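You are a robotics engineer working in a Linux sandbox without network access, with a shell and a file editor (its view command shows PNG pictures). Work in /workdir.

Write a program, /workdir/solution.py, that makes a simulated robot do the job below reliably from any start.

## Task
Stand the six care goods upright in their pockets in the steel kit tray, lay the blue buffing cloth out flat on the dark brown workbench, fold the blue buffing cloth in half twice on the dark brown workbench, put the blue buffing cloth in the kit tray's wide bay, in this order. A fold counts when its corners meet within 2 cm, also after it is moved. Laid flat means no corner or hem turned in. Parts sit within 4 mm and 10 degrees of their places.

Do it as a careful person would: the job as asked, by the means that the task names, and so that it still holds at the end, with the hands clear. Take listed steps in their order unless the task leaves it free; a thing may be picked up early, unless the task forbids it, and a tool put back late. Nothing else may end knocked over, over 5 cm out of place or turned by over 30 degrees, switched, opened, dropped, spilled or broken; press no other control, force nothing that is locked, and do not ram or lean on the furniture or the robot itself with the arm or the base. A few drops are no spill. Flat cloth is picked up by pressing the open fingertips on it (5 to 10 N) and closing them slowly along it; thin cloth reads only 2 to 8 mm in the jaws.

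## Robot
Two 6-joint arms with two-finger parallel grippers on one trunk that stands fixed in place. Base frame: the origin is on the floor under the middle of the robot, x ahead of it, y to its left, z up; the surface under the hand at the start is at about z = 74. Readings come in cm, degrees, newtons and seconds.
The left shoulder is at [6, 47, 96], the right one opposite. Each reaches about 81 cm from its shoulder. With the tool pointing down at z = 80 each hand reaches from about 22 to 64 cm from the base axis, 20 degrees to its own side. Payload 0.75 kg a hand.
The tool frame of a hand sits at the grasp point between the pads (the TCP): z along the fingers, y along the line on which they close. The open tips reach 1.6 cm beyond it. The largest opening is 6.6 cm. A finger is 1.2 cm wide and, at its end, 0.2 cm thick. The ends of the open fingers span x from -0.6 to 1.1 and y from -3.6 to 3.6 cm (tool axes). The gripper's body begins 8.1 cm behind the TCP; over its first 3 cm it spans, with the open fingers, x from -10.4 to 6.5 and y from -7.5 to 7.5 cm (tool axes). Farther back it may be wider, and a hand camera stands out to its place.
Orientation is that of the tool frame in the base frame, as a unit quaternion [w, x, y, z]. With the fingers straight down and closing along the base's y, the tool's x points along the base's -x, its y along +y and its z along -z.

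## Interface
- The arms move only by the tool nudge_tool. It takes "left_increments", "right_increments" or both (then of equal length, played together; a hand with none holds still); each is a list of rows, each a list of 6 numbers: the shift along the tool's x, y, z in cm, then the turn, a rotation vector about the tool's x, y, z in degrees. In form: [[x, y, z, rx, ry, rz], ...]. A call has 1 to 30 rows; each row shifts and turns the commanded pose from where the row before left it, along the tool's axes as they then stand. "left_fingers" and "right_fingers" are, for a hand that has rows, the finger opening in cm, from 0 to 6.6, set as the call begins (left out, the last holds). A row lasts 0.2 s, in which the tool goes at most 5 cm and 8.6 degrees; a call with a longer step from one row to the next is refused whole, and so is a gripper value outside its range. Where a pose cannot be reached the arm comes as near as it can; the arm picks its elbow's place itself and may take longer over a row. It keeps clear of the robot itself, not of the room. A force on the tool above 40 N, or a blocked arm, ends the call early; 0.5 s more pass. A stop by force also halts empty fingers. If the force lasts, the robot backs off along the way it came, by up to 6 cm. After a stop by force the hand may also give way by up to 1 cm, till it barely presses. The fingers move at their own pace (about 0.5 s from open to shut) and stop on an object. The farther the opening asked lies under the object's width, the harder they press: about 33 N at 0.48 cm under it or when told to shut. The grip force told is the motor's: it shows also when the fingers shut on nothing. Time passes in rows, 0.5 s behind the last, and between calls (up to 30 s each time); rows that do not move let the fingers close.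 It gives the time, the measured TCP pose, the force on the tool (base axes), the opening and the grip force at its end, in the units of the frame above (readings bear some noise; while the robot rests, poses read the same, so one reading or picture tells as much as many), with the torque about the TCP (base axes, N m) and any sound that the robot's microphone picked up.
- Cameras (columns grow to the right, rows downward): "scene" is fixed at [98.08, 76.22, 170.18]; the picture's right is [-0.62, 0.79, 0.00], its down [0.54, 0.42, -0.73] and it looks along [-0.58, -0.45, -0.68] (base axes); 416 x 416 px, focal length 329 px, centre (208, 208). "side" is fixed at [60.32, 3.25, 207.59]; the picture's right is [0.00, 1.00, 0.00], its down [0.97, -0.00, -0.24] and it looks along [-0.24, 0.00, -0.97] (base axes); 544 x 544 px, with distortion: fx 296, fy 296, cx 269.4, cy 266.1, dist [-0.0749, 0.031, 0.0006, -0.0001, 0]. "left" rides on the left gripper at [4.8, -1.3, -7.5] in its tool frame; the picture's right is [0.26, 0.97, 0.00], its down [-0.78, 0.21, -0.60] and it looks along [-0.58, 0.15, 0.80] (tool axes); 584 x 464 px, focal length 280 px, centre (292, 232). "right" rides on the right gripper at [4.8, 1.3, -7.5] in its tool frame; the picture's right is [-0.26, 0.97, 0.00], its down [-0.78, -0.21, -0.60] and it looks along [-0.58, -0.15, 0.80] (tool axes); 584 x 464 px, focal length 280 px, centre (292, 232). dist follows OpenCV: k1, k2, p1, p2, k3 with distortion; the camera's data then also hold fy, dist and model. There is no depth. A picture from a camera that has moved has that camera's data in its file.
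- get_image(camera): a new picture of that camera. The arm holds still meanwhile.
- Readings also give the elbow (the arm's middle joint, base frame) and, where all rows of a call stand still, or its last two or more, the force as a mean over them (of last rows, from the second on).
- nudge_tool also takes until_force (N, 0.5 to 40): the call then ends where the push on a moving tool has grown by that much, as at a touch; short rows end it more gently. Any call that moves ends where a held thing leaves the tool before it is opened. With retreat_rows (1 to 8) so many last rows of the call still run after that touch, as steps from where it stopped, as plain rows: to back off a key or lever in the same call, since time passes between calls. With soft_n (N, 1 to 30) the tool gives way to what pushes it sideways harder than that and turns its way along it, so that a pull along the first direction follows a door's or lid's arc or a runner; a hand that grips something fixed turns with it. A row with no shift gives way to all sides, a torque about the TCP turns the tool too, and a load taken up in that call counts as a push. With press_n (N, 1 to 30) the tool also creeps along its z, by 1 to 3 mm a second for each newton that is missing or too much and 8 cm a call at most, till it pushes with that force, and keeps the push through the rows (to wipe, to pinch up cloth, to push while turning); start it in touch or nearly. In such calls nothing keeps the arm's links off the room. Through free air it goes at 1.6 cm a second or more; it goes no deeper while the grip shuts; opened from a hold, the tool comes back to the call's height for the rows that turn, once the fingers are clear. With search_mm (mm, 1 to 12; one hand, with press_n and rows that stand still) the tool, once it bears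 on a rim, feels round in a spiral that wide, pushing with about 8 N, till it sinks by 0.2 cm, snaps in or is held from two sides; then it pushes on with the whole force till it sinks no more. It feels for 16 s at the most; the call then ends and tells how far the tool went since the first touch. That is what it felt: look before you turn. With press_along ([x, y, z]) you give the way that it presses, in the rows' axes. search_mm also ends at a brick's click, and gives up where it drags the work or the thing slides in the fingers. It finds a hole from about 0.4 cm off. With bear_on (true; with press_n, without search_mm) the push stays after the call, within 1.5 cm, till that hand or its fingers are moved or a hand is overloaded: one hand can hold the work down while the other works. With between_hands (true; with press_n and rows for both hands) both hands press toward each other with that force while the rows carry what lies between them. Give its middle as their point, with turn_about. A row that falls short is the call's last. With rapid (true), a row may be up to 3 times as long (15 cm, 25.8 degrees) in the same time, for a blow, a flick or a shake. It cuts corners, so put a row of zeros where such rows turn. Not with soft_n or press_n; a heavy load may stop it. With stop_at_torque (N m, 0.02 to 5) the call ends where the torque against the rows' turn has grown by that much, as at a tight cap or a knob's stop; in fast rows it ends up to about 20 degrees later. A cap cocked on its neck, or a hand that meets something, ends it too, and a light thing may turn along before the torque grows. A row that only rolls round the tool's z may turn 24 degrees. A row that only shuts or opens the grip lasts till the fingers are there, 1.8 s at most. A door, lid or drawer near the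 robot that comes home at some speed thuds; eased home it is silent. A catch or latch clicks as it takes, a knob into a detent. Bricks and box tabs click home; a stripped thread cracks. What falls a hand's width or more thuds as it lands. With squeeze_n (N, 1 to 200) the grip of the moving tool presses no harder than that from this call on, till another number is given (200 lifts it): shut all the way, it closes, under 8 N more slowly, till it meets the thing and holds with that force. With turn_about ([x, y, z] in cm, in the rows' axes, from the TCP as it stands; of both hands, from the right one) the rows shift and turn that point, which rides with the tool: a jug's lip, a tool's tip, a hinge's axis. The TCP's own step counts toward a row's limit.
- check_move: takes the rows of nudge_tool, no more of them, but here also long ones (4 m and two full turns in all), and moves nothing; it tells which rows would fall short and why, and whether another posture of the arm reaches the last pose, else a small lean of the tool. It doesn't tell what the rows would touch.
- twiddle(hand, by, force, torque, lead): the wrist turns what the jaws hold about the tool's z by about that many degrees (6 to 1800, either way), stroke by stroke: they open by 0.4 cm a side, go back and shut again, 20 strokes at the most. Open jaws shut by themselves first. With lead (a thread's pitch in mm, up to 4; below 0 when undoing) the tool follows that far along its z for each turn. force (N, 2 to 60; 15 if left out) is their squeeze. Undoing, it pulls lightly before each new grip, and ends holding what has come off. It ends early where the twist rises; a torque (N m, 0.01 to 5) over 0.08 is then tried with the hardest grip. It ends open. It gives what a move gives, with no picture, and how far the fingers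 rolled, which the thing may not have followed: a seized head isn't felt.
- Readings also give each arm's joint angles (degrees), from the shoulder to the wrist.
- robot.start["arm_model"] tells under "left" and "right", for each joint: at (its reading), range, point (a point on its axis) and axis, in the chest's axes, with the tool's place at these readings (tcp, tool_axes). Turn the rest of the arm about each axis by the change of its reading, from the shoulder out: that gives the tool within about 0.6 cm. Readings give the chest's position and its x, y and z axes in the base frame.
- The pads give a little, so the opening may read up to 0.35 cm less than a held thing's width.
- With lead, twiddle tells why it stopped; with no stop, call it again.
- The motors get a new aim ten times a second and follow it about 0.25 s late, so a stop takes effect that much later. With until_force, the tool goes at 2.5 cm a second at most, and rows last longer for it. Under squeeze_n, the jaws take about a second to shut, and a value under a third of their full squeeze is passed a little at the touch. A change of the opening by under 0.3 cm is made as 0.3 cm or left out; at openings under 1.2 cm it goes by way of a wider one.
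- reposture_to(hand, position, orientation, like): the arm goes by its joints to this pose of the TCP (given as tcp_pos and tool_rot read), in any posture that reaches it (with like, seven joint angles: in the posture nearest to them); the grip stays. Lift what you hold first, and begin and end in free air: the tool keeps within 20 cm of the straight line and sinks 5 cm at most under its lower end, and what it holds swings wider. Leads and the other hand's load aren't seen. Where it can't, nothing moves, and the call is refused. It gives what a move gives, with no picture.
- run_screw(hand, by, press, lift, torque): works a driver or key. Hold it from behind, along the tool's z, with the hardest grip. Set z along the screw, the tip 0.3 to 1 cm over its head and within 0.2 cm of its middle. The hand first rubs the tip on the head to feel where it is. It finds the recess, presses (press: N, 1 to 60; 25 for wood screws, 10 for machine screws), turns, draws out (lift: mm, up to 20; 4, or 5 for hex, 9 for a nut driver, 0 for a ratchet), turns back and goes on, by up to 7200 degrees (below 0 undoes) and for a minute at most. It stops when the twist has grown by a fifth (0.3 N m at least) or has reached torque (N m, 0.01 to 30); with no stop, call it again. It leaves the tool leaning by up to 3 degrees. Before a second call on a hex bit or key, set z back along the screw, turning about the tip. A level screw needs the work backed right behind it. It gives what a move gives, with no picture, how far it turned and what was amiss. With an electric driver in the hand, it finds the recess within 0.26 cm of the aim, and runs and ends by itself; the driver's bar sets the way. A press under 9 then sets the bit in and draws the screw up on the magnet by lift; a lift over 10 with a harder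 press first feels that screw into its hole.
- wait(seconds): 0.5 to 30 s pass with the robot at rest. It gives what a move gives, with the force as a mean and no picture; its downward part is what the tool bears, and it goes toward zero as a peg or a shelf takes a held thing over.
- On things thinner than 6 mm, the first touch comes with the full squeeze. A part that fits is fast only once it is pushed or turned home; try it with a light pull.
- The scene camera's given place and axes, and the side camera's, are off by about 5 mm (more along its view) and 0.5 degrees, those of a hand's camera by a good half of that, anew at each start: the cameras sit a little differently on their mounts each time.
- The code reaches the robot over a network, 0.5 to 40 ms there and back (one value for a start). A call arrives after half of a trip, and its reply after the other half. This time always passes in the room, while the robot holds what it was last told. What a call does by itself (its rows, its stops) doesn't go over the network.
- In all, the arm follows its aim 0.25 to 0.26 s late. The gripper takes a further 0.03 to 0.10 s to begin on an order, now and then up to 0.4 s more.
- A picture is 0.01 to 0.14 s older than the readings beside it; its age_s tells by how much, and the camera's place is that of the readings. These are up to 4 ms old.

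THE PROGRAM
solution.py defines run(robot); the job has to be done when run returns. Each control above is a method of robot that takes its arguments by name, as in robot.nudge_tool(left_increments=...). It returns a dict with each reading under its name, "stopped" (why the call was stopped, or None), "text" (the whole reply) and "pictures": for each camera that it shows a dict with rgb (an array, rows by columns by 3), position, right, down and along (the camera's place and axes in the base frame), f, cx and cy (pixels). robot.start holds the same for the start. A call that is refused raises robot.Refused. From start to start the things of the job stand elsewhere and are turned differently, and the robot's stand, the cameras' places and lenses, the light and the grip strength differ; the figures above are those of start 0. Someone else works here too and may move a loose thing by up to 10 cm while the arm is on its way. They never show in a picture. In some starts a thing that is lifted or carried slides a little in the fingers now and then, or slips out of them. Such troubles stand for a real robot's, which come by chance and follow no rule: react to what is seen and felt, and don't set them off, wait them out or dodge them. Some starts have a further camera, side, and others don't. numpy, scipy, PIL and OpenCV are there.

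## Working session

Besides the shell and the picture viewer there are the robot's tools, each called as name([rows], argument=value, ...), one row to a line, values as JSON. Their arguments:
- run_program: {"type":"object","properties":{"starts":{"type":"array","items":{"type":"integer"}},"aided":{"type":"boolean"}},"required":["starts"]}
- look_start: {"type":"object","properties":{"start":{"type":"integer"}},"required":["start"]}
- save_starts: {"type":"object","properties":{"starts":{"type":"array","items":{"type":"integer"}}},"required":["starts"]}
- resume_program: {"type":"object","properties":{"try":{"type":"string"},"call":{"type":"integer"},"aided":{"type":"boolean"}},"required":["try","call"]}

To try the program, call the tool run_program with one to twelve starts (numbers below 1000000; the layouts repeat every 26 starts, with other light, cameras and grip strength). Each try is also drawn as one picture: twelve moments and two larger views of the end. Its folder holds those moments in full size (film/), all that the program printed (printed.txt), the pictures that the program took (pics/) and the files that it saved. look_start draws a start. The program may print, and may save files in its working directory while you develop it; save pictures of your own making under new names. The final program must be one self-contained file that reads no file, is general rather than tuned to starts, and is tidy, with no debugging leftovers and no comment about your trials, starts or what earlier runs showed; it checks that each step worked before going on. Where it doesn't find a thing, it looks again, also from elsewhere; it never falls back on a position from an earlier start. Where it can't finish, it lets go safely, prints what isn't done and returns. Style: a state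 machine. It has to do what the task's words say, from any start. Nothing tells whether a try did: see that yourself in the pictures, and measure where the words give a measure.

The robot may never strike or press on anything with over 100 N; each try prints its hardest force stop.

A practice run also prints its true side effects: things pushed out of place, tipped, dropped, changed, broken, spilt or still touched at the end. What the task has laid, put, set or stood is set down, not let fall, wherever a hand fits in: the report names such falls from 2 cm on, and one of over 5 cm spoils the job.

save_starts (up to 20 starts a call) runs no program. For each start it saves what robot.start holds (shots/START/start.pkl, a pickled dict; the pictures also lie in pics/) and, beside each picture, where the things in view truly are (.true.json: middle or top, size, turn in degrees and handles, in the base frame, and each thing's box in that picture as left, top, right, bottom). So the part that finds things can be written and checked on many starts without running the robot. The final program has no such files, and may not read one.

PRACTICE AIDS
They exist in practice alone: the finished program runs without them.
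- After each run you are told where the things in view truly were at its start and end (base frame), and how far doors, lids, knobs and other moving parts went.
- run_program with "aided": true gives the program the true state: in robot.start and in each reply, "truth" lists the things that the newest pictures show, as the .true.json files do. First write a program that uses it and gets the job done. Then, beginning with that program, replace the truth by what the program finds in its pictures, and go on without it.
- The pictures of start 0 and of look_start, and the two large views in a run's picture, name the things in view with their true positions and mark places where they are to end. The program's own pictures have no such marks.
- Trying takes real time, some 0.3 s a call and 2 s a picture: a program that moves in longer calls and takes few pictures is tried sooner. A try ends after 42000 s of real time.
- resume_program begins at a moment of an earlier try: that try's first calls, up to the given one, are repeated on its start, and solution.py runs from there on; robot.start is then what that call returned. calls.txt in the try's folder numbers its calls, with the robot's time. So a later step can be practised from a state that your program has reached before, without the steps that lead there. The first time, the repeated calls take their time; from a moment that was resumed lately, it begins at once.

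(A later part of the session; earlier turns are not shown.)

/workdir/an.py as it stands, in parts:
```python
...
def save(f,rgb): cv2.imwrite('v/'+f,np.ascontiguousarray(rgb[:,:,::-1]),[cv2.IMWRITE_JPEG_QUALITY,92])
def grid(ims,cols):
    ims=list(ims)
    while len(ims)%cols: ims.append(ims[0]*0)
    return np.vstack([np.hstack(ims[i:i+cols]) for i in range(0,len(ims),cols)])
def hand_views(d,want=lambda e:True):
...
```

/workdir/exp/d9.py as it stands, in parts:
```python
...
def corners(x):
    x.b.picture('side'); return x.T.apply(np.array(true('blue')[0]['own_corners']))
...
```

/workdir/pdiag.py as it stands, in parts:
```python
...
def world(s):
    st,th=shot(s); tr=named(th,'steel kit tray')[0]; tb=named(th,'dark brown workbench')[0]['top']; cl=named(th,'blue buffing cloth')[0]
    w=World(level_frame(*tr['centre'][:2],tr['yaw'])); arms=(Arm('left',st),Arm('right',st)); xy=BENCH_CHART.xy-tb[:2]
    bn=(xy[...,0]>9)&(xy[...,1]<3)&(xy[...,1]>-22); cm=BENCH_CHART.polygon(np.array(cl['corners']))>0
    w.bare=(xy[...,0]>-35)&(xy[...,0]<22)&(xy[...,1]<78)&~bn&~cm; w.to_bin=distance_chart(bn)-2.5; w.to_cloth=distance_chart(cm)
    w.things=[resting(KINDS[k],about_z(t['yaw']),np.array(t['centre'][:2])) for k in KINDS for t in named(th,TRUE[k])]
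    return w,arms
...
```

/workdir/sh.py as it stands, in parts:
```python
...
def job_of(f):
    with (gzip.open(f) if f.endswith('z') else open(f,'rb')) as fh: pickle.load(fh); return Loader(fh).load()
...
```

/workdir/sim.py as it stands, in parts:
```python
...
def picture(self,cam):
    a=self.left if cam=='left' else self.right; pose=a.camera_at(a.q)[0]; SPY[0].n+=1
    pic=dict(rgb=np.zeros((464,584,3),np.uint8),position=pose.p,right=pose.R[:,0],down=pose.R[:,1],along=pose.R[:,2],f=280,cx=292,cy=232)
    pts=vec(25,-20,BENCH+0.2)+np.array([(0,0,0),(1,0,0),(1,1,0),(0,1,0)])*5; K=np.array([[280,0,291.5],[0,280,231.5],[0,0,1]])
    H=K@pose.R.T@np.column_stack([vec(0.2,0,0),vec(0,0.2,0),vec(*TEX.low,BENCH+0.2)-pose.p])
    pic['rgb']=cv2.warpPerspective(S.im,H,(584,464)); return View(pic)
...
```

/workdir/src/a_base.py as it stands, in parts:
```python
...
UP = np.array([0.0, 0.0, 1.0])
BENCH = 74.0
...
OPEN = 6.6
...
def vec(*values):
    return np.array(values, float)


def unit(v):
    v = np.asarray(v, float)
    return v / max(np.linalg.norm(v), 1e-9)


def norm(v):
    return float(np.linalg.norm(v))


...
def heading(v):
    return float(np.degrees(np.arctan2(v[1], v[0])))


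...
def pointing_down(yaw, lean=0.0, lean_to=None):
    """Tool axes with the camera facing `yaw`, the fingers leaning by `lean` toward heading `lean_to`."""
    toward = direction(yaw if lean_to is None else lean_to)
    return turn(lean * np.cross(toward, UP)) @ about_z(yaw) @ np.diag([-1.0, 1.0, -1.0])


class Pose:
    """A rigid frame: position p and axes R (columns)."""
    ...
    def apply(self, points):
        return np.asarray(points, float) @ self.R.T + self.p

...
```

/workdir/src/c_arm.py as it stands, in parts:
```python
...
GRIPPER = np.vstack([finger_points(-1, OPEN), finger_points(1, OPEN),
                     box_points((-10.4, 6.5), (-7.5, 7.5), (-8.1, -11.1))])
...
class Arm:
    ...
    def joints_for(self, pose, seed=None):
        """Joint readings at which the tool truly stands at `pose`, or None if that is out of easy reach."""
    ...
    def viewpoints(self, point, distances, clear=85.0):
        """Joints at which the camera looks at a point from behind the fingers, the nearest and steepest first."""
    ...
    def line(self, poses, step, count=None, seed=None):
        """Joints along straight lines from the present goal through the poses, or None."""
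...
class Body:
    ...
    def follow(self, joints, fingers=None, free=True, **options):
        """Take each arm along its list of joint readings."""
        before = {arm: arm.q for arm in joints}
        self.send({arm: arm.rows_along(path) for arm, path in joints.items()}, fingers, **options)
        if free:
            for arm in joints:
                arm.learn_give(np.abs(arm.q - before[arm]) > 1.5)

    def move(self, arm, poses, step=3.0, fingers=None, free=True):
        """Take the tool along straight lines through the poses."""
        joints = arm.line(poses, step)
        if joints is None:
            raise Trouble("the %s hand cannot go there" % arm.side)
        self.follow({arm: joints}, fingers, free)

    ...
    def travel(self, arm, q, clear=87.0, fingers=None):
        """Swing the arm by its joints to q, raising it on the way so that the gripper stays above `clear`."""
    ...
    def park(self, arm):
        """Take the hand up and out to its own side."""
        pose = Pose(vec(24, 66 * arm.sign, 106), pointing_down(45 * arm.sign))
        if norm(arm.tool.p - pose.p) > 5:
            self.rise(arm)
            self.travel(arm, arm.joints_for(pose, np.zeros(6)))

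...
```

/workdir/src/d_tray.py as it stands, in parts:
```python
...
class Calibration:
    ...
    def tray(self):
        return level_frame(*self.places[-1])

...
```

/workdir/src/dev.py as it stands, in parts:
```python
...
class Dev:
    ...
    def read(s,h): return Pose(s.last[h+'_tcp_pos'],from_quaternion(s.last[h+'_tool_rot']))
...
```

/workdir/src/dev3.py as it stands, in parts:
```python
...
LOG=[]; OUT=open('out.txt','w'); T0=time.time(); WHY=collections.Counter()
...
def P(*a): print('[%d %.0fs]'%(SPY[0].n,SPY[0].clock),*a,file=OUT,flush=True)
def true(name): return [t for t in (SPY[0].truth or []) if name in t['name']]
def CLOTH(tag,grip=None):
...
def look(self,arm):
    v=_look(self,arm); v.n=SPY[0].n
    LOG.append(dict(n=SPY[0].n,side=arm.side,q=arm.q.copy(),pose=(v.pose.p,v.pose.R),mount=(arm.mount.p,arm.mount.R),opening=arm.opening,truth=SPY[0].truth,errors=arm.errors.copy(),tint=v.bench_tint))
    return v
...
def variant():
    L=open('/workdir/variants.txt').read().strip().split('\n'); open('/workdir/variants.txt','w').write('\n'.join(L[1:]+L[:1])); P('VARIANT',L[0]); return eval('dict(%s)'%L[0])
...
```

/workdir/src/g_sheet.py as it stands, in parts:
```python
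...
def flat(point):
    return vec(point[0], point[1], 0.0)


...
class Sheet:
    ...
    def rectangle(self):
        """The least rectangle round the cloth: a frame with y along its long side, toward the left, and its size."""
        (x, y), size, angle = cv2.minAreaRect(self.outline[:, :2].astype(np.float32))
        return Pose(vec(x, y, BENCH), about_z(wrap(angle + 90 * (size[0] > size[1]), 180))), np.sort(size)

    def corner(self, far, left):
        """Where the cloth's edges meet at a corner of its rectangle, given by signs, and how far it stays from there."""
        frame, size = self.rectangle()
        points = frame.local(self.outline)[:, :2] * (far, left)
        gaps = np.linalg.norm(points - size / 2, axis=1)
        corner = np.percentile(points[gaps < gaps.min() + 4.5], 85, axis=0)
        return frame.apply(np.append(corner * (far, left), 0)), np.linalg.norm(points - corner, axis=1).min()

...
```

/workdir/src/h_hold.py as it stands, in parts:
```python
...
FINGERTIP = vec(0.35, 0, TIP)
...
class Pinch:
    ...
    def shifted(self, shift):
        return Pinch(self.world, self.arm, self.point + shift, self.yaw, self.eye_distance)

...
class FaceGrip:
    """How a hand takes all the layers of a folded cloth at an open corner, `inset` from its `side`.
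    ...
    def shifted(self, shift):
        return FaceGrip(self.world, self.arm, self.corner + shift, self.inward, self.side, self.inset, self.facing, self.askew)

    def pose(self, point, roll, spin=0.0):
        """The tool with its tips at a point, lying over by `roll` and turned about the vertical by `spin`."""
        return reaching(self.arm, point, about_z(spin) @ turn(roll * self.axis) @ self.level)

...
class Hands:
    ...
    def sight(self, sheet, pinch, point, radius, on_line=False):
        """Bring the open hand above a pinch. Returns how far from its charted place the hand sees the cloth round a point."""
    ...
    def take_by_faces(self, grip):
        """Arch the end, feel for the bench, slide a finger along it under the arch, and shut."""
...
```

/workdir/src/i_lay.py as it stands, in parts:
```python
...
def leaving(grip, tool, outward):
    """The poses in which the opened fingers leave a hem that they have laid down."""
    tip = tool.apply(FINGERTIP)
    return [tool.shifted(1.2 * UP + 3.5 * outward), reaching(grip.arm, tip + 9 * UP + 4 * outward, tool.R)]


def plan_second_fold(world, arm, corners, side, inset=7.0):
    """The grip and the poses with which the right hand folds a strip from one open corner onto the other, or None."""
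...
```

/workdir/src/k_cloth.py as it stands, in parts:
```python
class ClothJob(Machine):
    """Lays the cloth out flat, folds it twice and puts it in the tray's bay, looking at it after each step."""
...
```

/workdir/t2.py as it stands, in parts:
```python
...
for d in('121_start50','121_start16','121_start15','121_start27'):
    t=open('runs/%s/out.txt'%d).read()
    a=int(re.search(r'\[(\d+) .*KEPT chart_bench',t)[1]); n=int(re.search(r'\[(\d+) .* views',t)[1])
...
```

```bash
cd /workdir && cat mk.sh cl.sh; grep -n "offset\|end roll\|pressed" runs/125_start9/out.txt | tail -5; grep -n "offset\|end roll\|pressed" runs/125_start20/out.txt | tail -5; cat > exp/w1.py <<'E'


def watch(s,point):
    a=s.left
    for d,yaw,lean in itertools.product((34,38,42),(0,-20,20),(35,25,15)):
        R=pointing_down(heading(point-a.shoulder)+yaw+180,-lean); tool=Pose(point-R@a.mount.apply(d*unit((0,-0.1,1))),R)
        for R in (pointing_down(heading(point-a.shoulder)+yaw,lean+25),):
            tool=Pose(point-R@a.mount.apply(d*unit((0,-0.1,1))),R); q=a.joints_for(tool,np.zeros(6))
            if q is not None and tool.apply(GRIPPER)[:,2].min()>86 and norm(flat(tool.p-point))>20: s.body.travel(a,q,fingers=OPEN); return P('watch',tool.p)
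def SEE(s,tag,grip):
    s.body.look(s.left); LOG[-1]['tag']=tag
    t=true('blue')
    if not t: s.body.look(s.right); LOG[-1]['tag']=tag; t=true('blue')
    c=np.array(t[0]['own_corners'])+GAUGE[0]; d=np.sort(spatial.distance.pdist(c)); tip=s.right.tool.apply(FINGERTIP)-grip.hem
    P('TRUE',tag,'in',((c-grip.hem)@grip.inward).round(1),'side',((c-grip.hem)@grip.side).round(1),'z',(c[:,2]-BENCH).round(1),'top',t[0]['top_z'],'max %.1f'%d[-1],'tips %.1f %.1f %.1f'%(tip@grip.inward,tip@grip.side,tip[2]))
def fold_again(s):
    V=variant(); body,sheet,arm=s.body,s.sheet,s.right; body.picture('scene'); GAUGE[0]=flat(s.world.tray.p-true('steel kit tray')[0]['centre'])
    frame=sheet.rectangle()[0]; far=np.sign(frame.R[:,0]@s.open_side); side,corners=far*frame.R[:,0],[sheet.corner(far,l)[0] for l in(-1,1)]
    grip=plan_second_fold(s.world,arm,corners,side,V.get('inset',7.0))
    watch(s,corners[1]-7*side-6*grip.inward)
    global CLOTH; keepc=CLOTH; CLOTH=lambda *a:None
    grip=grip.shifted(s.hands.sight(sheet,grip.stroke,grip.corner,6.0)); s.hands.take_by_faces(grip); CLOTH=keepc
    SEE(s,'shut %.2f'%arm.opening,grip)
    along=unit(corners[1]-grip.corner); side=unit(grip.side-along*(grip.side@along)); half=norm(corners[1]-grip.corner)/2; crease=corners[1]-grip.inset*side-half*along
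    R=half-3.4; pose=lambda x,h,r:grip.pose(crease+x*R*along+h*UP+V.get('across',0.3)*np.clip(x+1,0,1)*side,r)
    for i,leg in enumerate(V['path']):
        body.move(arm,[pose(*p) for p in leg],V.get('step',2.0),free=False); SEE(s,'leg%d'%i,grip)
    last=pose(*leg[-1])
    body.follow({arm:arm.line([last.shifted(V.get('up',0.5)*UP)],1.0,2)},V.get('gape',2.0),free=False); s.hands.taken_at.clear(); SEE(s,'open',grip)
    body.move(arm,leaving(grip,last,grip.inward),1.5,free=False); body.park(arm); SEE(s,'free',grip)
    a=s.left; q=next(a.viewpoints(corners[1]-6*side-7*along,(24,28,32),83),None)
    if q is not None: body.travel(a,q,fingers=OPEN); SEE(s,'top',grip)
ClothJob.fold_again=fold_again
E
cat > variants.txt <<'E'
path=[[(-.95,3,38),(-.8,4.5,5),(-.55,4.5,-25)],[(0,4.5,-15),(.4,4.5,-10)],[(.85,4,-10),(.97,2.8,-12)],[(.98,1.4,-33)]]
path=[[(-.82,9.5,45),(-.45,14.6,45),(0,16.4,28)],[(.45,14.6,10),(.75,10.8,5)],[(.92,6,0),(.97,3.2,-5)],[(.98,1.4,-45)]]
path=[[(-.95,3,38),(-.75,7,10),(-.4,8,0)],[(0,8,0),(.5,8,0)],[(.85,6,0),(.97,3,-8)],[(.98,1.4,-40)]]
E
./mk.sh src/[a-k]_*.py src/dev3.py exp/w1.py
cat > wv.py <<'E'
exec(open('an.py').read())
ims=[]; runs=sys.argv[1:]; K=0.62 if len(runs)<4 else 0.5
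for r in runs:
    d=os.path.basename(glob.glob('runs/%s_start*'%r)[0]); L,vs=hand_views(d,lambda e:'tag' in e and e['side']=='left' and not e['tag'].startswith('shut')); row=[]
    for v in vs[-7:]:
        im=(255*(v.rgb/255.)**0.75).astype(np.uint8)[20:330,110:480]; im=cv2.resize(im,None,fx=0.72,fy=0.72,interpolation=cv2.INTER_AREA)
        cv2.putText(im,'%s %s'%(r,v.e.get('tag','')),(3,14),0,0.5,(255,255,0),1); row.append(im)
    ims+=row+[row[0]*0]*(7-len(row))
    print(r,*[l.split('] ',1)[1] for l in open('runs/%s/out.txt'%d) if any(k in l for k in('VARIANT','TRUE','TROUBLE','STOPPED','Error','line '))],end='')
save('a.jpg',grid(ims,7))
E
```

```text
#!/bin/bash
cat "$@" > solution.py; python3 -c "import ast;ast.parse(open('solution.py').read())"
#!/bin/bash
# cl.sh RUN [pattern] [width]: cloth log
for d in runs/$1_start*; do echo "== $d"; sed -n '/KEPT chart_bench\|REVIVED/,$p' $d/out.txt | grep -E "${2:-TRUE decide|shape|VERDICT|GATE|TROUBLE|STOPPED|PULL|FINAL|END|real}" | sed 's/array//g; s/  */ /g; s/\[\[.*\]\] gaps/gaps/; s/TRUE decide //' | cut -c1-${3:-110}; done
146:[278 518s]   pressed left lean 0.0 [0.  0.1 0. ] F 8.9
156:[292 548s]   offset [0.02 0.01] misfit 0.3 cloth 27
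157:[294 552s]   offset [0.01 0.33] misfit 0.4 cloth 27
158:[296 555s]   pressed right lean 0.0 [-0.1  0.   0.2] F 11.6
166:[311 577s]   end roll -30.900816798992878
153:[315 588s]   pressed right lean 0.0 [-0.3 -0.2 -0.2] F 5.9
163:[331 625s]   offset [ 0.09 -0.22] misfit 0.5 cloth 27
164:[333 628s]   offset [-0.13  0.22] misfit 0.5 cloth 26
165:[337 633s]   pressed right lean 0.0 [ 0.   0.  -0.1] F 7.3
173:[352 654s]   end roll -32.03103765907272
```

resume_program(try="125_start9", call=290, aided=true)

```text
start 9: the program ran to its end; ended at 601 s after 34 calls; force stops 0; side effects: none; picture: runs/126_start9/film.png
truly, at the start (base frame, cm): steel kit tray middle [37.7, 30.6, 75.4], turned -90.0 degrees; polish bottle middle [58.1, 51.8, 78.4], turned -51.0 degrees; wax jar middle [66.2, 19.2, 76.0], turned 170.0 degrees; buffing bar middle [59.6, 37.8, 77.1], turned -96.0 degrees; buffing bar middle [75.8, 47.4, 77.1], turned 123.0 degrees; scouring block middle [58.9, 43.6, 76.3], turned 135.0 degrees; hand brush middle [54.4, 17.9, 76.5], turned -58.0 degrees; blue buffing cloth middle [44.3, -0.5, 76.3], its own corners [[46.8, -5.8, 74.1], [55.5, -4.8, 74.1], [48.4, -5.9, 78.7], [31.8, 4.2, 74.1]], 21% lying open; dark brown workbench top [60.0, -20.5, 74.0], turned -90.0 degrees; kit tray's wide bay top [37.7, 27.1, 74.4], turned -90.0 degrees; sleeve nut middle [88.9, 34.0, 93.5], turned -90.0 degrees; washer middle [89.9, 34.0, 93.0], turned -90.0 degrees
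truly, at the end (base frame, cm): steel kit tray middle [37.7, 30.6, 75.4], turned -90.0 degrees; polish bottle middle [58.1, 51.8, 78.4], turned -51.0 degrees; wax jar middle [66.2, 19.2, 76.0], turned 170.0 degrees; buffing bar middle [59.6, 37.8, 77.1], turned -96.0 degrees; buffing bar middle [75.8, 47.4, 77.1], turned 123.0 degrees; scouring block middle [58.9, 43.6, 76.3], turned 135.0 degrees; hand brush middle [54.4, 17.9, 76.5], turned -58.0 degrees; blue buffing cloth middle [35.3, -15.3, 74.5], its own corners [[40.8, -4.7, 74.1], [41.1, -5.3, 74.2], [41.7, -4.8, 74.5], [40.7, -6.7, 74.7]], 27% lying open; dark brown workbench top [60.0, -20.5, 74.0], turned -90.0 degrees; kit tray's wide bay top [37.7, 27.1, 74.4], turned -90.0 degrees
```

```bash
cd /workdir; python3 wv.py 126
```

```text
126 VARIANT path=[[(-.95,3,38),(-.8,4.5,5),(-.55,4.5,-25)],[(0,4.5,-15),(.4,4.5,-10)],[(.85,4,-10),(.97,2.8,-12)],[(.98,1.4,-33)]]
 TRUE shut 0.22 in [39.2 38.3 -0.8 -0.4] side [6.6 6.6 6.9 4.5] z [0.1 0.3 0.6 0.8] top 76.7 max 40.0 tips 2.2 0.3 1.4
 TRUE leg0 in [39.2 38.3 13.2 11.3] side [6.6 6.6 7.2 5.7] z [0.1 0.3 5.4 3.7] top 81.7 max 28.1 tips 10.9 0.2 4.7
 TRUE leg1 in [39.2 38.3 27.4 26.8] side [6.6 6.6 7.5 6.2] z [0.1 0.3 6.2 4.7] top 80.6 max 13.3 tips 26.5 0.2 4.7
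 TRUE leg2 in [39.2 38.4 37.3 36.5] side [6.5 6.6 7.5 6.1] z [0.1 0.3 4.5 3.2] top 79.0 max 4.9 tips 36.0 0.1 3.1
 TRUE leg3 in [39.2 38.5 38.5 37. ] side [6.6 6.6 7.3 6. ] z [0.1 0.3 2.7 1.7] top 77.5 max 2.8 tips 36.2 0.1 1.8
 TRUE open in [39.2 38.6 38.7 37.1] side [6.6 6.7 7.3 6.1] z [0.1 0.3 2.2 1.4] top 77.4 max 2.5 tips 36.2 0.2 2.1
 TRUE free in [39.2 38.6 39.  37.2] side [6.6 6.9 7.5 6.3] z [0.1 0.2 0.5 0.7] top 77.1 max 2.2 tips -19.2 -16.1 30.6
 TRUE top in [39.2 38.6 39.  37.2] side [6.6 6.9 7.5 6.3] z [0.1 0.2 0.5 0.7] top 77.1 max 2.2 tips -19.1 -16.2 30.6
```

View /workdir/v/a.jpg

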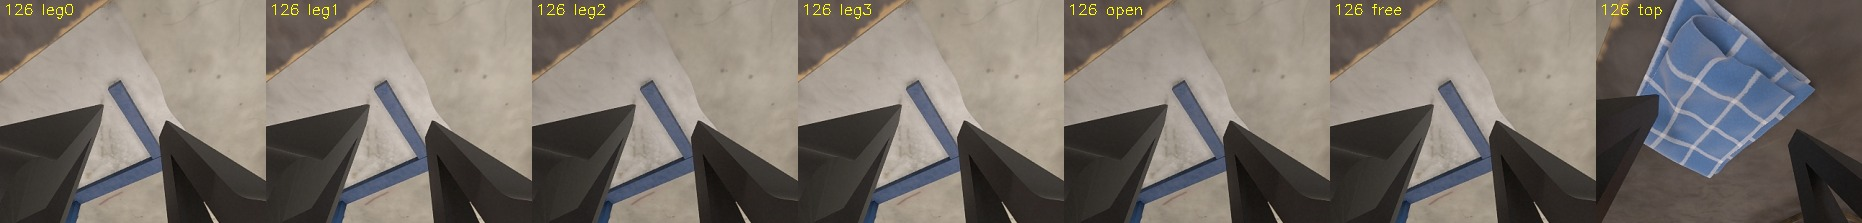

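```bash
cd /workdir && python3 - <<'E'
import re
s=open('exp/w1.py').read()
a=s.index('def watch'); b=s.index('def SEE')
s=s[:a]+'''def watch(s,point):
    a=s.left
    for d,yaw,lean in itertools.product((36,40,44),(0,-20,20),(75,65,55)):
        R=pointing_down(heading(point-a.shoulder)+yaw+180,-lean+60); tool=Pose(point-R@a.mount.apply(d*unit((0,-0.15,1))),R); q=a.joints_for(tool,np.zeros(6))
        R=pointing_down(heading(point-a.shoulder)+yaw,lean-50); tool=Pose(point-R@a.mount.apply(d*unit((0,-0.15,1))),R); q=a.joints_for(tool,np.zeros(6))
        if q is not None and tool.apply(GRIPPER)[:,2].min()>86 and norm(flat(tool.p-point))>24: s.body.travel(a,q,fingers=OPEN); return P('watch',tool.p)
'''+s[b:]
open('exp/w1.py','w').write(s)
E
cat > t1.py <<'E'
exec(open('sh.py').read())
job=job_of('runs/125_start9/ck_290.pkz'); a=job.left; point=vec(35,-10,74)
for d,yaw,lean in itertools.product((36,40,44),(0,-20,20),(75,65,55)):
    R=pointing_down(heading(point-a.shoulder)+yaw,lean-50); tool=Pose(point-R@a.mount.apply(d*unit((0,-0.15,1))),R); q=a.joints_for(tool,np.zeros(6))
    if q is not None and tool.apply(GRIPPER)[:,2].min()>86 and norm(flat(tool.p-point))>24: print(d,yaw,lean,tool.p); break
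L,vs=hand_views('126_start9',lambda e:'tag' in e); ims=[]
for v in vs:
    if v.side=='right' or v.e['tag']=='top':
        im=(255*(v.rgb/255.)**0.75).astype(np.uint8); im=cv2.resize(im,None,fx=0.8,fy=0.8,interpolation=cv2.INTER_AREA)
        cv2.putText(im,v.e['tag'],(3,14),0,0.5,(255,255,0),1); ims.append(im)
save('a.jpg',grid(ims,4))
E
python3 t1.py
```

```text
40 0 75 [20.86  9.83 94.01]
```

View /workdir/v/a.jpg

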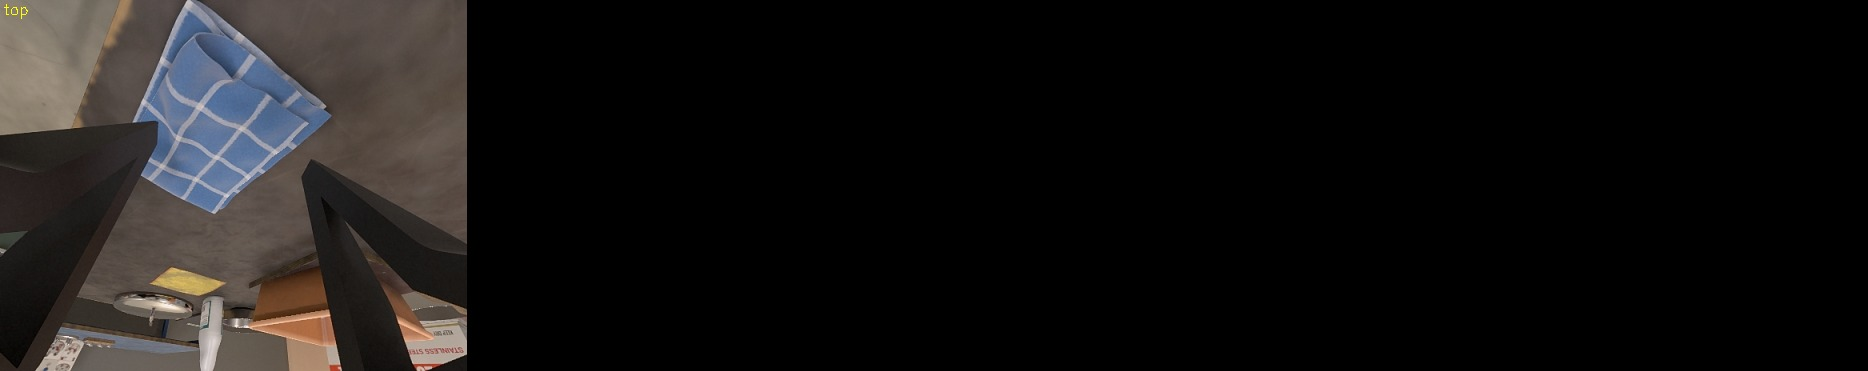

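```bash
cd /workdir && cat > variants.txt <<'E'
inset=5.3,path=[[(-.95,3,38),(-.8,4.5,5),(-.55,4.5,-25)],[(0,4.5,-15),(.4,4.5,-10)],[(.85,4,-10),(1.0,2.8,-12)],[(1.02,1.4,-40)]]
inset=7,path=[[(-.95,2.5,38),(-.82,3.5,0),(-.6,3.5,-35)],[(0,3.2,-30),(.4,3,-30)],[(.85,2.6,-30),(1.0,2.2,-35)],[(1.03,1.2,-45)]]
inset=4,path=[[(-.95,3,38),(-.8,4.5,5),(-.55,4.5,-25)],[(0,4,-20),(.4,3.5,-20)],[(.85,3.2,-20),(1.0,2.6,-25)],[(1.02,1.2,-45)]]
E
./mk.sh src/[a-k]_*.py src/dev3.py exp/w1.py
```

```text
(no output)
```

resume_program(try="125_start9", call=290, aided=true)

```text
start 9: the program ran to its end; ended at 602 s after 36 calls; force stops 0; side effects: none; picture: runs/127_start9/film.png
truly, at the start (base frame, cm): steel kit tray middle [37.7, 30.6, 75.4], turned -90.0 degrees; polish bottle middle [58.1, 51.8, 78.4], turned -51.0 degrees; wax jar middle [66.2, 19.2, 76.0], turned 170.0 degrees; buffing bar middle [59.6, 37.8, 77.1], turned -96.0 degrees; buffing bar middle [75.8, 47.4, 77.1], turned 123.0 degrees; scouring block middle [58.9, 43.6, 76.3], turned 135.0 degrees; hand brush middle [54.4, 17.9, 76.5], turned -58.0 degrees; blue buffing cloth middle [44.3, -0.5, 76.3], its own corners [[46.8, -5.8, 74.1], [55.5, -4.8, 74.1], [48.4, -5.9, 78.7], [31.8, 4.2, 74.1]], 21% lying open; dark brown workbench top [60.0, -20.5, 74.0], turned -90.0 degrees; kit tray's wide bay top [37.7, 27.1, 74.4], turned -90.0 degrees; sleeve nut middle [88.9, 34.0, 93.5], turned -90.0 degrees; washer middle [89.9, 34.0, 93.0], turned -90.0 degrees
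truly, at the end (base frame, cm): steel kit tray middle [37.7, 30.6, 75.4], turned -90.0 degrees; polish bottle middle [58.1, 51.8, 78.4], turned -51.0 degrees; wax jar middle [66.2, 19.2, 76.0], turned 170.0 degrees; buffing bar middle [59.6, 37.8, 77.1], turned -96.0 degrees; buffing bar middle [75.8, 47.4, 77.1], turned 123.0 degrees; scouring block middle [58.9, 43.6, 76.3], turned 135.0 degrees; hand brush middle [54.4, 17.9, 76.5], turned -58.0 degrees; blue buffing cloth middle [35.3, -15.2, 74.6], its own corners [[40.6, -4.4, 74.1], [41.0, -5.0, 74.2], [40.8, -4.3, 74.4], [39.3, -5.5, 74.9]], 26% lying open; dark brown workbench top [60.0, -20.5, 74.0], turned -90.0 degrees; kit tray's wide bay top [37.7, 27.1, 74.4], turned -90.0 degrees
```

resume_program(try="125_start9", call=290, aided=true)

```text
start 9: the program ran to its end; ended at 596 s after 34 calls; force stops 0; side effects: none; picture: runs/128_start9/film.png
truly, at the start (base frame, cm): steel kit tray middle [37.7, 30.6, 75.4], turned -90.0 degrees; polish bottle middle [58.1, 51.8, 78.4], turned -51.0 degrees; wax jar middle [66.2, 19.2, 76.0], turned 170.0 degrees; buffing bar middle [59.6, 37.8, 77.1], turned -96.0 degrees; buffing bar middle [75.8, 47.4, 77.1], turned 123.0 degrees; scouring block middle [58.9, 43.6, 76.3], turned 135.0 degrees; hand brush middle [54.4, 17.9, 76.5], turned -58.0 degrees; blue buffing cloth middle [44.3, -0.5, 76.3], its own corners [[46.8, -5.8, 74.1], [55.5, -4.8, 74.1], [48.4, -5.9, 78.7], [31.8, 4.2, 74.1]], 21% lying open; dark brown workbench top [60.0, -20.5, 74.0], turned -90.0 degrees; kit tray's wide bay top [37.7, 27.1, 74.4], turned -90.0 degrees; sleeve nut middle [88.9, 34.0, 93.5], turned -90.0 degrees; washer middle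 [89.9, 34.0, 93.0], turned -90.0 degrees
truly, at the end (base frame, cm): steel kit tray middle [37.7, 30.6, 75.4], turned -90.0 degrees; polish bottle middle [58.1, 51.8, 78.4], turned -51.0 degrees; wax jar middle [66.2, 19.2, 76.0], turned 170.0 degrees; buffing bar middle [59.6, 37.8, 77.1], turned -96.0 degrees; buffing bar middle [75.8, 47.4, 77.1], turned 123.0 degrees; scouring block middle [58.9, 43.6, 76.3], turned 135.0 degrees; hand brush middle [54.4, 17.9, 76.5], turned -58.0 degrees; blue buffing cloth middle [35.3, -15.3, 74.5], its own corners [[41.1, -5.5, 74.1], [41.3, -6.0, 74.2], [41.4, -4.1, 74.4], [40.5, -5.8, 74.6]], 27% lying open; dark brown workbench top [60.0, -20.5, 74.0], turned -90.0 degrees; kit tray's wide bay top [37.7, 27.1, 74.4], turned -90.0 degrees
```

resume_program(try="125_start9", call=290, aided=true)

```text
start 9: the program ran to its end; ended at 546 s after 1 calls; force stops 0; side effects: none; picture: runs/129_start9/film.png
truly, at the start (base frame, cm): steel kit tray middle [37.7, 30.6, 75.4], turned -90.0 degrees; polish bottle middle [58.1, 51.8, 78.4], turned -51.0 degrees; wax jar middle [66.2, 19.2, 76.0], turned 170.0 degrees; buffing bar middle [59.6, 37.8, 77.1], turned -96.0 degrees; buffing bar middle [75.8, 47.4, 77.1], turned 123.0 degrees; scouring block middle [58.9, 43.6, 76.3], turned 135.0 degrees; hand brush middle [54.4, 17.9, 76.5], turned -58.0 degrees; blue buffing cloth middle [44.3, -0.5, 76.3], its own corners [[46.8, -5.8, 74.1], [55.5, -4.8, 74.1], [48.4, -5.9, 78.7], [31.8, 4.2, 74.1]], 21% lying open; dark brown workbench top [60.0, -20.5, 74.0], turned -90.0 degrees; kit tray's wide bay top [37.7, 27.1, 74.4], turned -90.0 degrees; sleeve nut middle [88.9, 34.0, 93.5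], turned -90.0 degrees; washer middle [89.9, 34.0, 93.0], turned -90.0 degrees
truly, at the end (base frame, cm): steel kit tray middle [37.7, 30.6, 75.4], turned -90.0 degrees; polish bottle middle [58.1, 51.8, 78.4], turned -51.0 degrees; wax jar middle [66.2, 19.2, 76.0], turned 170.0 degrees; buffing bar middle [59.6, 37.8, 77.1], turned -96.0 degrees; buffing bar middle [75.8, 47.4, 77.1], turned 123.0 degrees; scouring block middle [58.9, 43.6, 76.3], turned 135.0 degrees; hand brush middle [54.4, 17.9, 76.5], turned -58.0 degrees; blue buffing cloth middle [36.1, -24.9, 74.3], its own corners [[40.4, -4.3, 74.1], [40.5, -5.2, 74.3], [44.6, -44.4, 74.2], [43.9, -43.9, 74.3]], 50% lying open; dark brown workbench top [60.0, -20.5, 74.0], turned -90.0 degrees; kit tray's wide bay top [37.7, 27.1, 74.4], turned -90.0 degrees
EXC
```

```bash
cd /workdir; python3 wv.py 127 128 129 | sed 's/ TRUE //; s/tips.*//'
```

```text
127 VARIANT inset=5.3,path=[[(-.95,3,38),(-.8,4.5,5),(-.55,4.5,-25)],[(0,4.5,-15),(.4,4.5,-10)],[(.85,4,-10),(1.0,2.8,-12)],[(1.02,1.4,-40)]]
shut 0.24 in [39.5 38.5  0.4  0.8] side [4.8 4.8 5.4 3.8] z [0.1 0.3 3.3 2.7] top 77.3 max 39.2 
leg0 in [39.5 38.5 12.3 11.2] side [4.8 4.8 5.  3.8] z [0.1 0.3 5.5 5.8] top 80.4 max 28.8 
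leg1 in [39.5 38.5 27.4 26.4] side [4.8 4.8 5.2 3.7] z [0.1 0.3 5.8 6. ] top 80.6 max 14.4 
leg2 in [39.5 38.7 37.4 36.4] side [4.8 4.8 5.2 3.9] z [0.1 0.3 4.1 4.5] top 78.9 max 5.4 
leg3 in [39.5 38.8 38.6 37.3] side [4.8 5.  4.4 3.7] z [0.1 0.2 3.2 3.5] top 77.6 max 4.2 
open in [39.5 38.8 39.1 37.7] side [4.8 5.  4.7 3.1] z [0.1 0.2 2.5 3.1] top 77.4 max 3.9 
free in [39.5 38.8 39.5 38.5] side [4.8 5.1 5.  3.4] z [0.1 0.2 0.4 0.9] top 77.4 max 2.0 
top in [39.5 38.8 39.5 38.5] side [4.8 5.1 5.  3.4] z [0.1 0.2 0.4 0.9] top 77.4 max 2.0 
128 VARIANT inset=7,path=[[(-.95,2.5,38),(-.82,3.5,0),(-.6,3.5,-35)],[(0,3.2,-30),(.4,3,-30)],[(.85,2.6,-30),(1.0,2.2,-35)],[(1.03,1.2,-45)]]
shut 0.20 in [38.4 37.3 -0.6  0.4] side [6.8 6.8 6.7 5.1] z [0.1 0.3 1.7 2.1] top 76.8 max 39.0 
leg0 in [38.2 37.2 13.2 10.6] side [6.7 6.8 6.5 5.9] z [0.1 0.3 3.8 4.4] top 81.1 max 27.9 
leg1 in [38.2 37.2 28.6 27.3] side [6.7 6.8 7.  5.8] z [0.1 0.3 4.  3.6] top 79.1 max 11.4 
leg2 in [38.4 37.6 38.4 37.1] side [6.8 6.8 7.  5.7] z [0.1 0.3 3.8 3.2] top 78.3 max 3.7 
leg3 in [38.4 37.8 38.9 37.8] side [6.8 7.  6.8 5.7] z [0.1 0.3 3.4 2.9] top 77.4 max 3.4 
open in [38.4 37.8 39.4 38. ] side [6.8 7.  7.1 6.1] z [0.1 0.2 2.2 1.5] top 77.1 max 2.6 
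 TROUBLE fold_again the right hand cannot go there
decide open 0.27 top 76.4 [[41.3, -5.8, 0.1], [41.5, -6.3, 0.2], [41.6, -4.4, 0.4], [40.7, -6.1, 0.6]] gaps [0.5 0.8 0.9 1.5 1.9 1.9] level 1.9Traceback (most recent call last):
  File "/workdir/wv.py", line 8, in <module>
    ims+=row+[row[0]*0]*(7-len(row))
              ~~~^^^
IndexError: list index out of range
```

View /workdir/v/a.jpg

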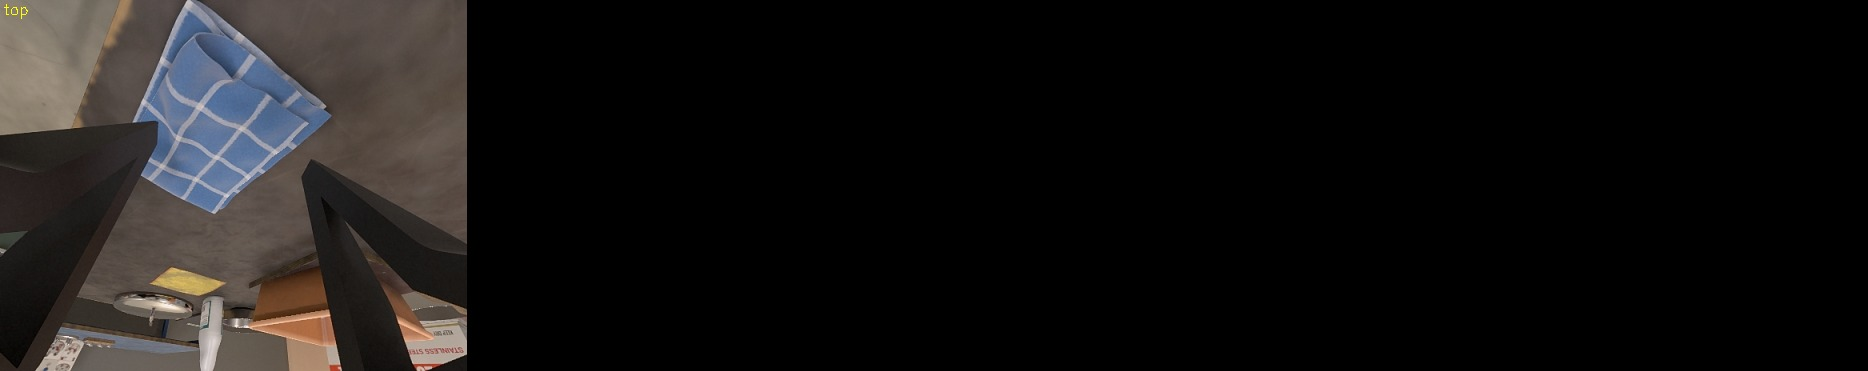

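```bash
cd /workdir; python3 wv.py 127 128 >/dev/null
```

```text
(no output)
```

View /workdir/v/a.jpg

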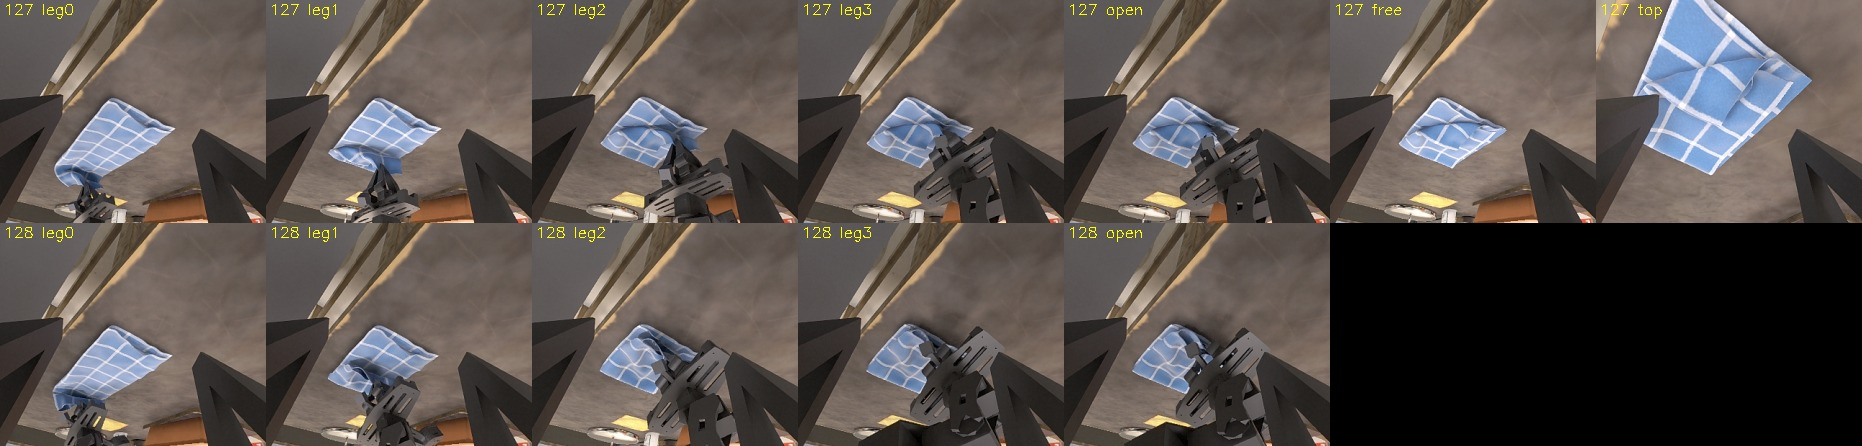

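```bash
cd /workdir && python3 - <<'E'
s=open('exp/w1.py').read()
s=s.replace("""    body.move(arm,leaving(grip,last,grip.inward),1.5,free=False); body.park(arm); SEE(s,'free',grip)
    a=s.left; q=next(a.viewpoints(corners[1]-6*side-7*along,(24,28,32),83),None)
""","""    tip=last.apply(FINGERTIP); body.move(arm,[grip.pose(tip+1.2*UP+3*along,-25),grip.pose(tip+9*UP+3*along,-10)],1.5,free=False); body.park(arm)
    a=s.left; q=next(a.viewpoints(corners[1]-7*side-7*along,(27,30,33),83),None)
""").replace("(36,40,44),(0,-20,20),(75,65,55)","(30,33,36,40),(0,-20,20),(75,65,55)").replace("norm(flat(tool.p-point))>24","norm(flat(tool.p-point))>21").replace("; SEE(s,'open',grip)","")
s=s.replace("    grip=plan_second_fold(s.world,arm,corners,side,V.get('inset',7.0))","    grip=plan_second_fold(s.world,arm,corners,side); grip=FaceGrip(s.world,arm,grip.corner,grip.inward,side,V.get('inset',7.0),grip.facing,grip.askew)")
open('exp/w1.py','w').write(s)
s=open('wv.py').read()
s=s.replace("vs[-7:]","vs[-5:]").replace("(7-len","(5-len").replace("grid(ims,7)","grid(ims,5)").replace("[20:330,110:480]; im=cv2.resize(im,None,fx=0.72,fy=0.72,interpolation=cv2.INTER_AREA)","[60:330,130:470].copy()").replace("row[0]*0","np.zeros((270,340,3),np.uint8)").replace("'TRUE',","'TRUE sh','TRUE top',")
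open('wv.py','w').write(s)
E
cat > variants.txt <<'E'
inset=7,path=[[(-.95,3,38),(-.75,7,10),(-.4,8,0)],[(0,8,0),(.5,7,0)],[(.85,5,-5),(1.0,3,-15)],[(1.03,1.2,-40)]]
inset=8.2,path=[[(-.95,3,38),(-.8,4.5,5),(-.55,4.5,-25)],[(0,4.2,-20),(.4,4,-20)],[(.85,3.5,-20),(1.0,2.6,-25)],[(1.03,1.2,-40)]]
inset=7,path=[[(-.95,3,38),(-.75,6,5),(-.4,6.5,-25)],[(0,6,-25),(.5,5.5,-25)],[(.85,4,-25),(1.0,2.6,-30)],[(1.03,1.2,-40)]]
E
./mk.sh src/[a-k]_*.py src/dev3.py exp/w1.py
```

```text
(no output)
```

resume_program(try="125_start9", call=290, aided=true)

```text
start 9: the program ran to its end; ended at 598 s after 31 calls; force stops 0; side effects: none; picture: runs/130_start9/film.png
truly, at the start (base frame, cm): steel kit tray middle [37.7, 30.6, 75.4], turned -90.0 degrees; polish bottle middle [58.1, 51.8, 78.4], turned -51.0 degrees; wax jar middle [66.2, 19.2, 76.0], turned 170.0 degrees; buffing bar middle [59.6, 37.8, 77.1], turned -96.0 degrees; buffing bar middle [75.8, 47.4, 77.1], turned 123.0 degrees; scouring block middle [58.9, 43.6, 76.3], turned 135.0 degrees; hand brush middle [54.4, 17.9, 76.5], turned -58.0 degrees; blue buffing cloth middle [44.3, -0.5, 76.3], its own corners [[46.8, -5.8, 74.1], [55.5, -4.8, 74.1], [48.4, -5.9, 78.7], [31.8, 4.2, 74.1]], 21% lying open; dark brown workbench top [60.0, -20.5, 74.0], turned -90.0 degrees; kit tray's wide bay top [37.7, 27.1, 74.4], turned -90.0 degrees; sleeve nut middle [88.9, 34.0, 93.5], turned -90.0 degrees; washer middle [89.9, 34.0, 93.0], turned -90.0 degrees
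truly, at the end (base frame, cm): steel kit tray middle [37.7, 30.6, 75.4], turned -90.0 degrees; polish bottle middle [58.1, 51.8, 78.4], turned -51.0 degrees; wax jar middle [66.2, 19.2, 76.0], turned 170.0 degrees; buffing bar middle [59.6, 37.8, 77.1], turned -96.0 degrees; buffing bar middle [75.8, 47.4, 77.1], turned 123.0 degrees; scouring block middle [58.9, 43.6, 76.3], turned 135.0 degrees; hand brush middle [54.4, 17.9, 76.5], turned -58.0 degrees; blue buffing cloth middle [36.2, -16.9, 74.6], its own corners [[40.9, -5.3, 74.1], [41.3, -6.0, 74.3], [41.1, -4.4, 74.7], [46.1, -22.4, 74.1]], 30% lying open; dark brown workbench top [60.0, -20.5, 74.0], turned -90.0 degrees; kit tray's wide bay top [37.7, 27.1, 74.4], turned -90.0 degrees
```

resume_program(try="125_start9", call=290, aided=true)

```text
start 9: the program ran to its end; ended at 599 s after 31 calls; force stops 0; side effects: none; picture: runs/131_start9/film.png
truly, at the start (base frame, cm): steel kit tray middle [37.7, 30.6, 75.4], turned -90.0 degrees; polish bottle middle [58.1, 51.8, 78.4], turned -51.0 degrees; wax jar middle [66.2, 19.2, 76.0], turned 170.0 degrees; buffing bar middle [59.6, 37.8, 77.1], turned -96.0 degrees; buffing bar middle [75.8, 47.4, 77.1], turned 123.0 degrees; scouring block middle [58.9, 43.6, 76.3], turned 135.0 degrees; hand brush middle [54.4, 17.9, 76.5], turned -58.0 degrees; blue buffing cloth middle [44.3, -0.5, 76.3], its own corners [[46.8, -5.8, 74.1], [55.5, -4.8, 74.1], [48.4, -5.9, 78.7], [31.8, 4.2, 74.1]], 21% lying open; dark brown workbench top [60.0, -20.5, 74.0], turned -90.0 degrees; kit tray's wide bay top [37.7, 27.1, 74.4], turned -90.0 degrees; sleeve nut middle [88.9, 34.0, 93.5], turned -90.0 degrees; washer middle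 [89.9, 34.0, 93.0], turned -90.0 degrees
truly, at the end (base frame, cm): steel kit tray middle [37.7, 30.6, 75.4], turned -90.0 degrees; polish bottle middle [58.1, 51.8, 78.4], turned -51.0 degrees; wax jar middle [66.2, 19.2, 76.0], turned 170.0 degrees; buffing bar middle [59.6, 37.8, 77.1], turned -96.0 degrees; buffing bar middle [75.8, 47.4, 77.1], turned 123.0 degrees; scouring block middle [58.9, 43.6, 76.3], turned 135.0 degrees; hand brush middle [54.4, 17.9, 76.5], turned -58.0 degrees; blue buffing cloth middle [35.1, -14.8, 74.4], its own corners [[40.8, -4.5, 74.1], [41.1, -5.1, 74.2], [41.1, -4.2, 74.6], [39.9, -5.6, 74.6]], 26% lying open; dark brown workbench top [60.0, -20.5, 74.0], turned -90.0 degrees; kit tray's wide bay top [37.7, 27.1, 74.4], turned -90.0 degrees
```

resume_program(try="125_start9", call=290, aided=true)

```text
start 9: the program ran to its end; ended at 598 s after 31 calls; force stops 0; side effects: none; picture: runs/132_start9/film.png
truly, at the start (base frame, cm): steel kit tray middle [37.7, 30.6, 75.4], turned -90.0 degrees; polish bottle middle [58.1, 51.8, 78.4], turned -51.0 degrees; wax jar middle [66.2, 19.2, 76.0], turned 170.0 degrees; buffing bar middle [59.6, 37.8, 77.1], turned -96.0 degrees; buffing bar middle [75.8, 47.4, 77.1], turned 123.0 degrees; scouring block middle [58.9, 43.6, 76.3], turned 135.0 degrees; hand brush middle [54.4, 17.9, 76.5], turned -58.0 degrees; blue buffing cloth middle [44.3, -0.5, 76.3], its own corners [[46.8, -5.8, 74.1], [55.5, -4.8, 74.1], [48.4, -5.9, 78.7], [31.8, 4.2, 74.1]], 21% lying open; dark brown workbench top [60.0, -20.5, 74.0], turned -90.0 degrees; kit tray's wide bay top [37.7, 27.1, 74.4], turned -90.0 degrees; sleeve nut middle [88.9, 34.0, 93.5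], turned -90.0 degrees; washer middle [89.9, 34.0, 93.0], turned -90.0 degrees
truly, at the end (base frame, cm): steel kit tray middle [37.7, 30.6, 75.4], turned -90.0 degrees; polish bottle middle [58.1, 51.8, 78.4], turned -51.0 degrees; wax jar middle [66.2, 19.2, 76.0], turned 170.0 degrees; buffing bar middle [59.6, 37.8, 77.1], turned -96.0 degrees; buffing bar middle [75.8, 47.4, 77.1], turned 123.0 degrees; scouring block middle [58.9, 43.6, 76.3], turned 135.0 degrees; hand brush middle [54.4, 17.9, 76.5], turned -58.0 degrees; blue buffing cloth middle [35.3, -14.7, 74.4], its own corners [[40.8, -4.4, 74.1], [41.1, -5.1, 74.2], [41.6, -4.2, 74.5], [40.3, -5.4, 74.5]], 27% lying open; dark brown workbench top [60.0, -20.5, 74.0], turned -90.0 degrees; kit tray's wide bay top [37.7, 27.1, 74.4], turned -90.0 degrees
```

```bash
cd /workdir; python3 wv.py 130 131 132 | sed 's/ TRUE //; s/tips.*//'; python3 -c "
import cv2,glob,numpy as np
a=cv2.imread('v/a.jpg'); b=cv2.imread(glob.glob('runs/128_start9/sheet*')[0]); b=cv2.resize(b[50:210,60:240],None,fx=1.7,fy=1.7); c=np.zeros((a.shape[0],b.shape[1],3),np.uint8); c[:len(b)]=b; cv2.imwrite('v/a.jpg',np.hstack([a,c]))"
```

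```text
130 VARIANT inset=7,path=[[(-.95,3,38),(-.75,7,10),(-.4,8,0)],[(0,8,0),(.5,7,0)],[(.85,5,-5),(1.0,3,-15)],[(1.03,1.2,-40)]]
shut 0.20 in [38.4 37.5 -0.5  0.7] side [6.7 6.7 6.8 5.2] z [0.1 0.3 1.9 2.3] top 76.8 max 38.9 
top in [38.5 37.8 39.4 21. ] side [ 6.7  7.   7.  10.2] z [0.1 0.3 0.7 0.1] top 77.1 max 18.7 
131 VARIANT inset=8.2,path=[[(-.95,3,38),(-.8,4.5,5),(-.55,4.5,-25)],[(0,4.2,-20),(.4,4,-20)],[(.85,3.5,-20),(1.0,2.6,-25)],[(1.03,1.2,-40)]]
shut 0.24 in [39.2 38.4 -0.9 -0.1] side [7.8 7.8 7.2 5.5] z [0.1 0.3 0.1 0.4] top 76.6 max 40.1 
top in [39.3 38.7 39.6 38.3] side [7.9 8.1 8.2 6.9] z [0.1 0.2 0.6 0.6] top 76.0 max 1.8 
132 VARIANT inset=7,path=[[(-.95,3,38),(-.75,6,5),(-.4,6.5,-25)],[(0,6,-25),(.5,5.5,-25)],[(.85,4,-25),(1.0,2.6,-30)],[(1.03,1.2,-40)]]
shut 0.24 in [39.4 38.5 -0.7  0. ] side [6.5 6.4 7.1 5.2] z [0.1 0.3 1.5 1.9] top 76.9 max 40.1 
top in [39.5 38.7 39.6 38.5] side [6.6 6.9 7.4 6. ] z [0.1 0.2 0.5 0.5] top 76.2 max 1.8 
```

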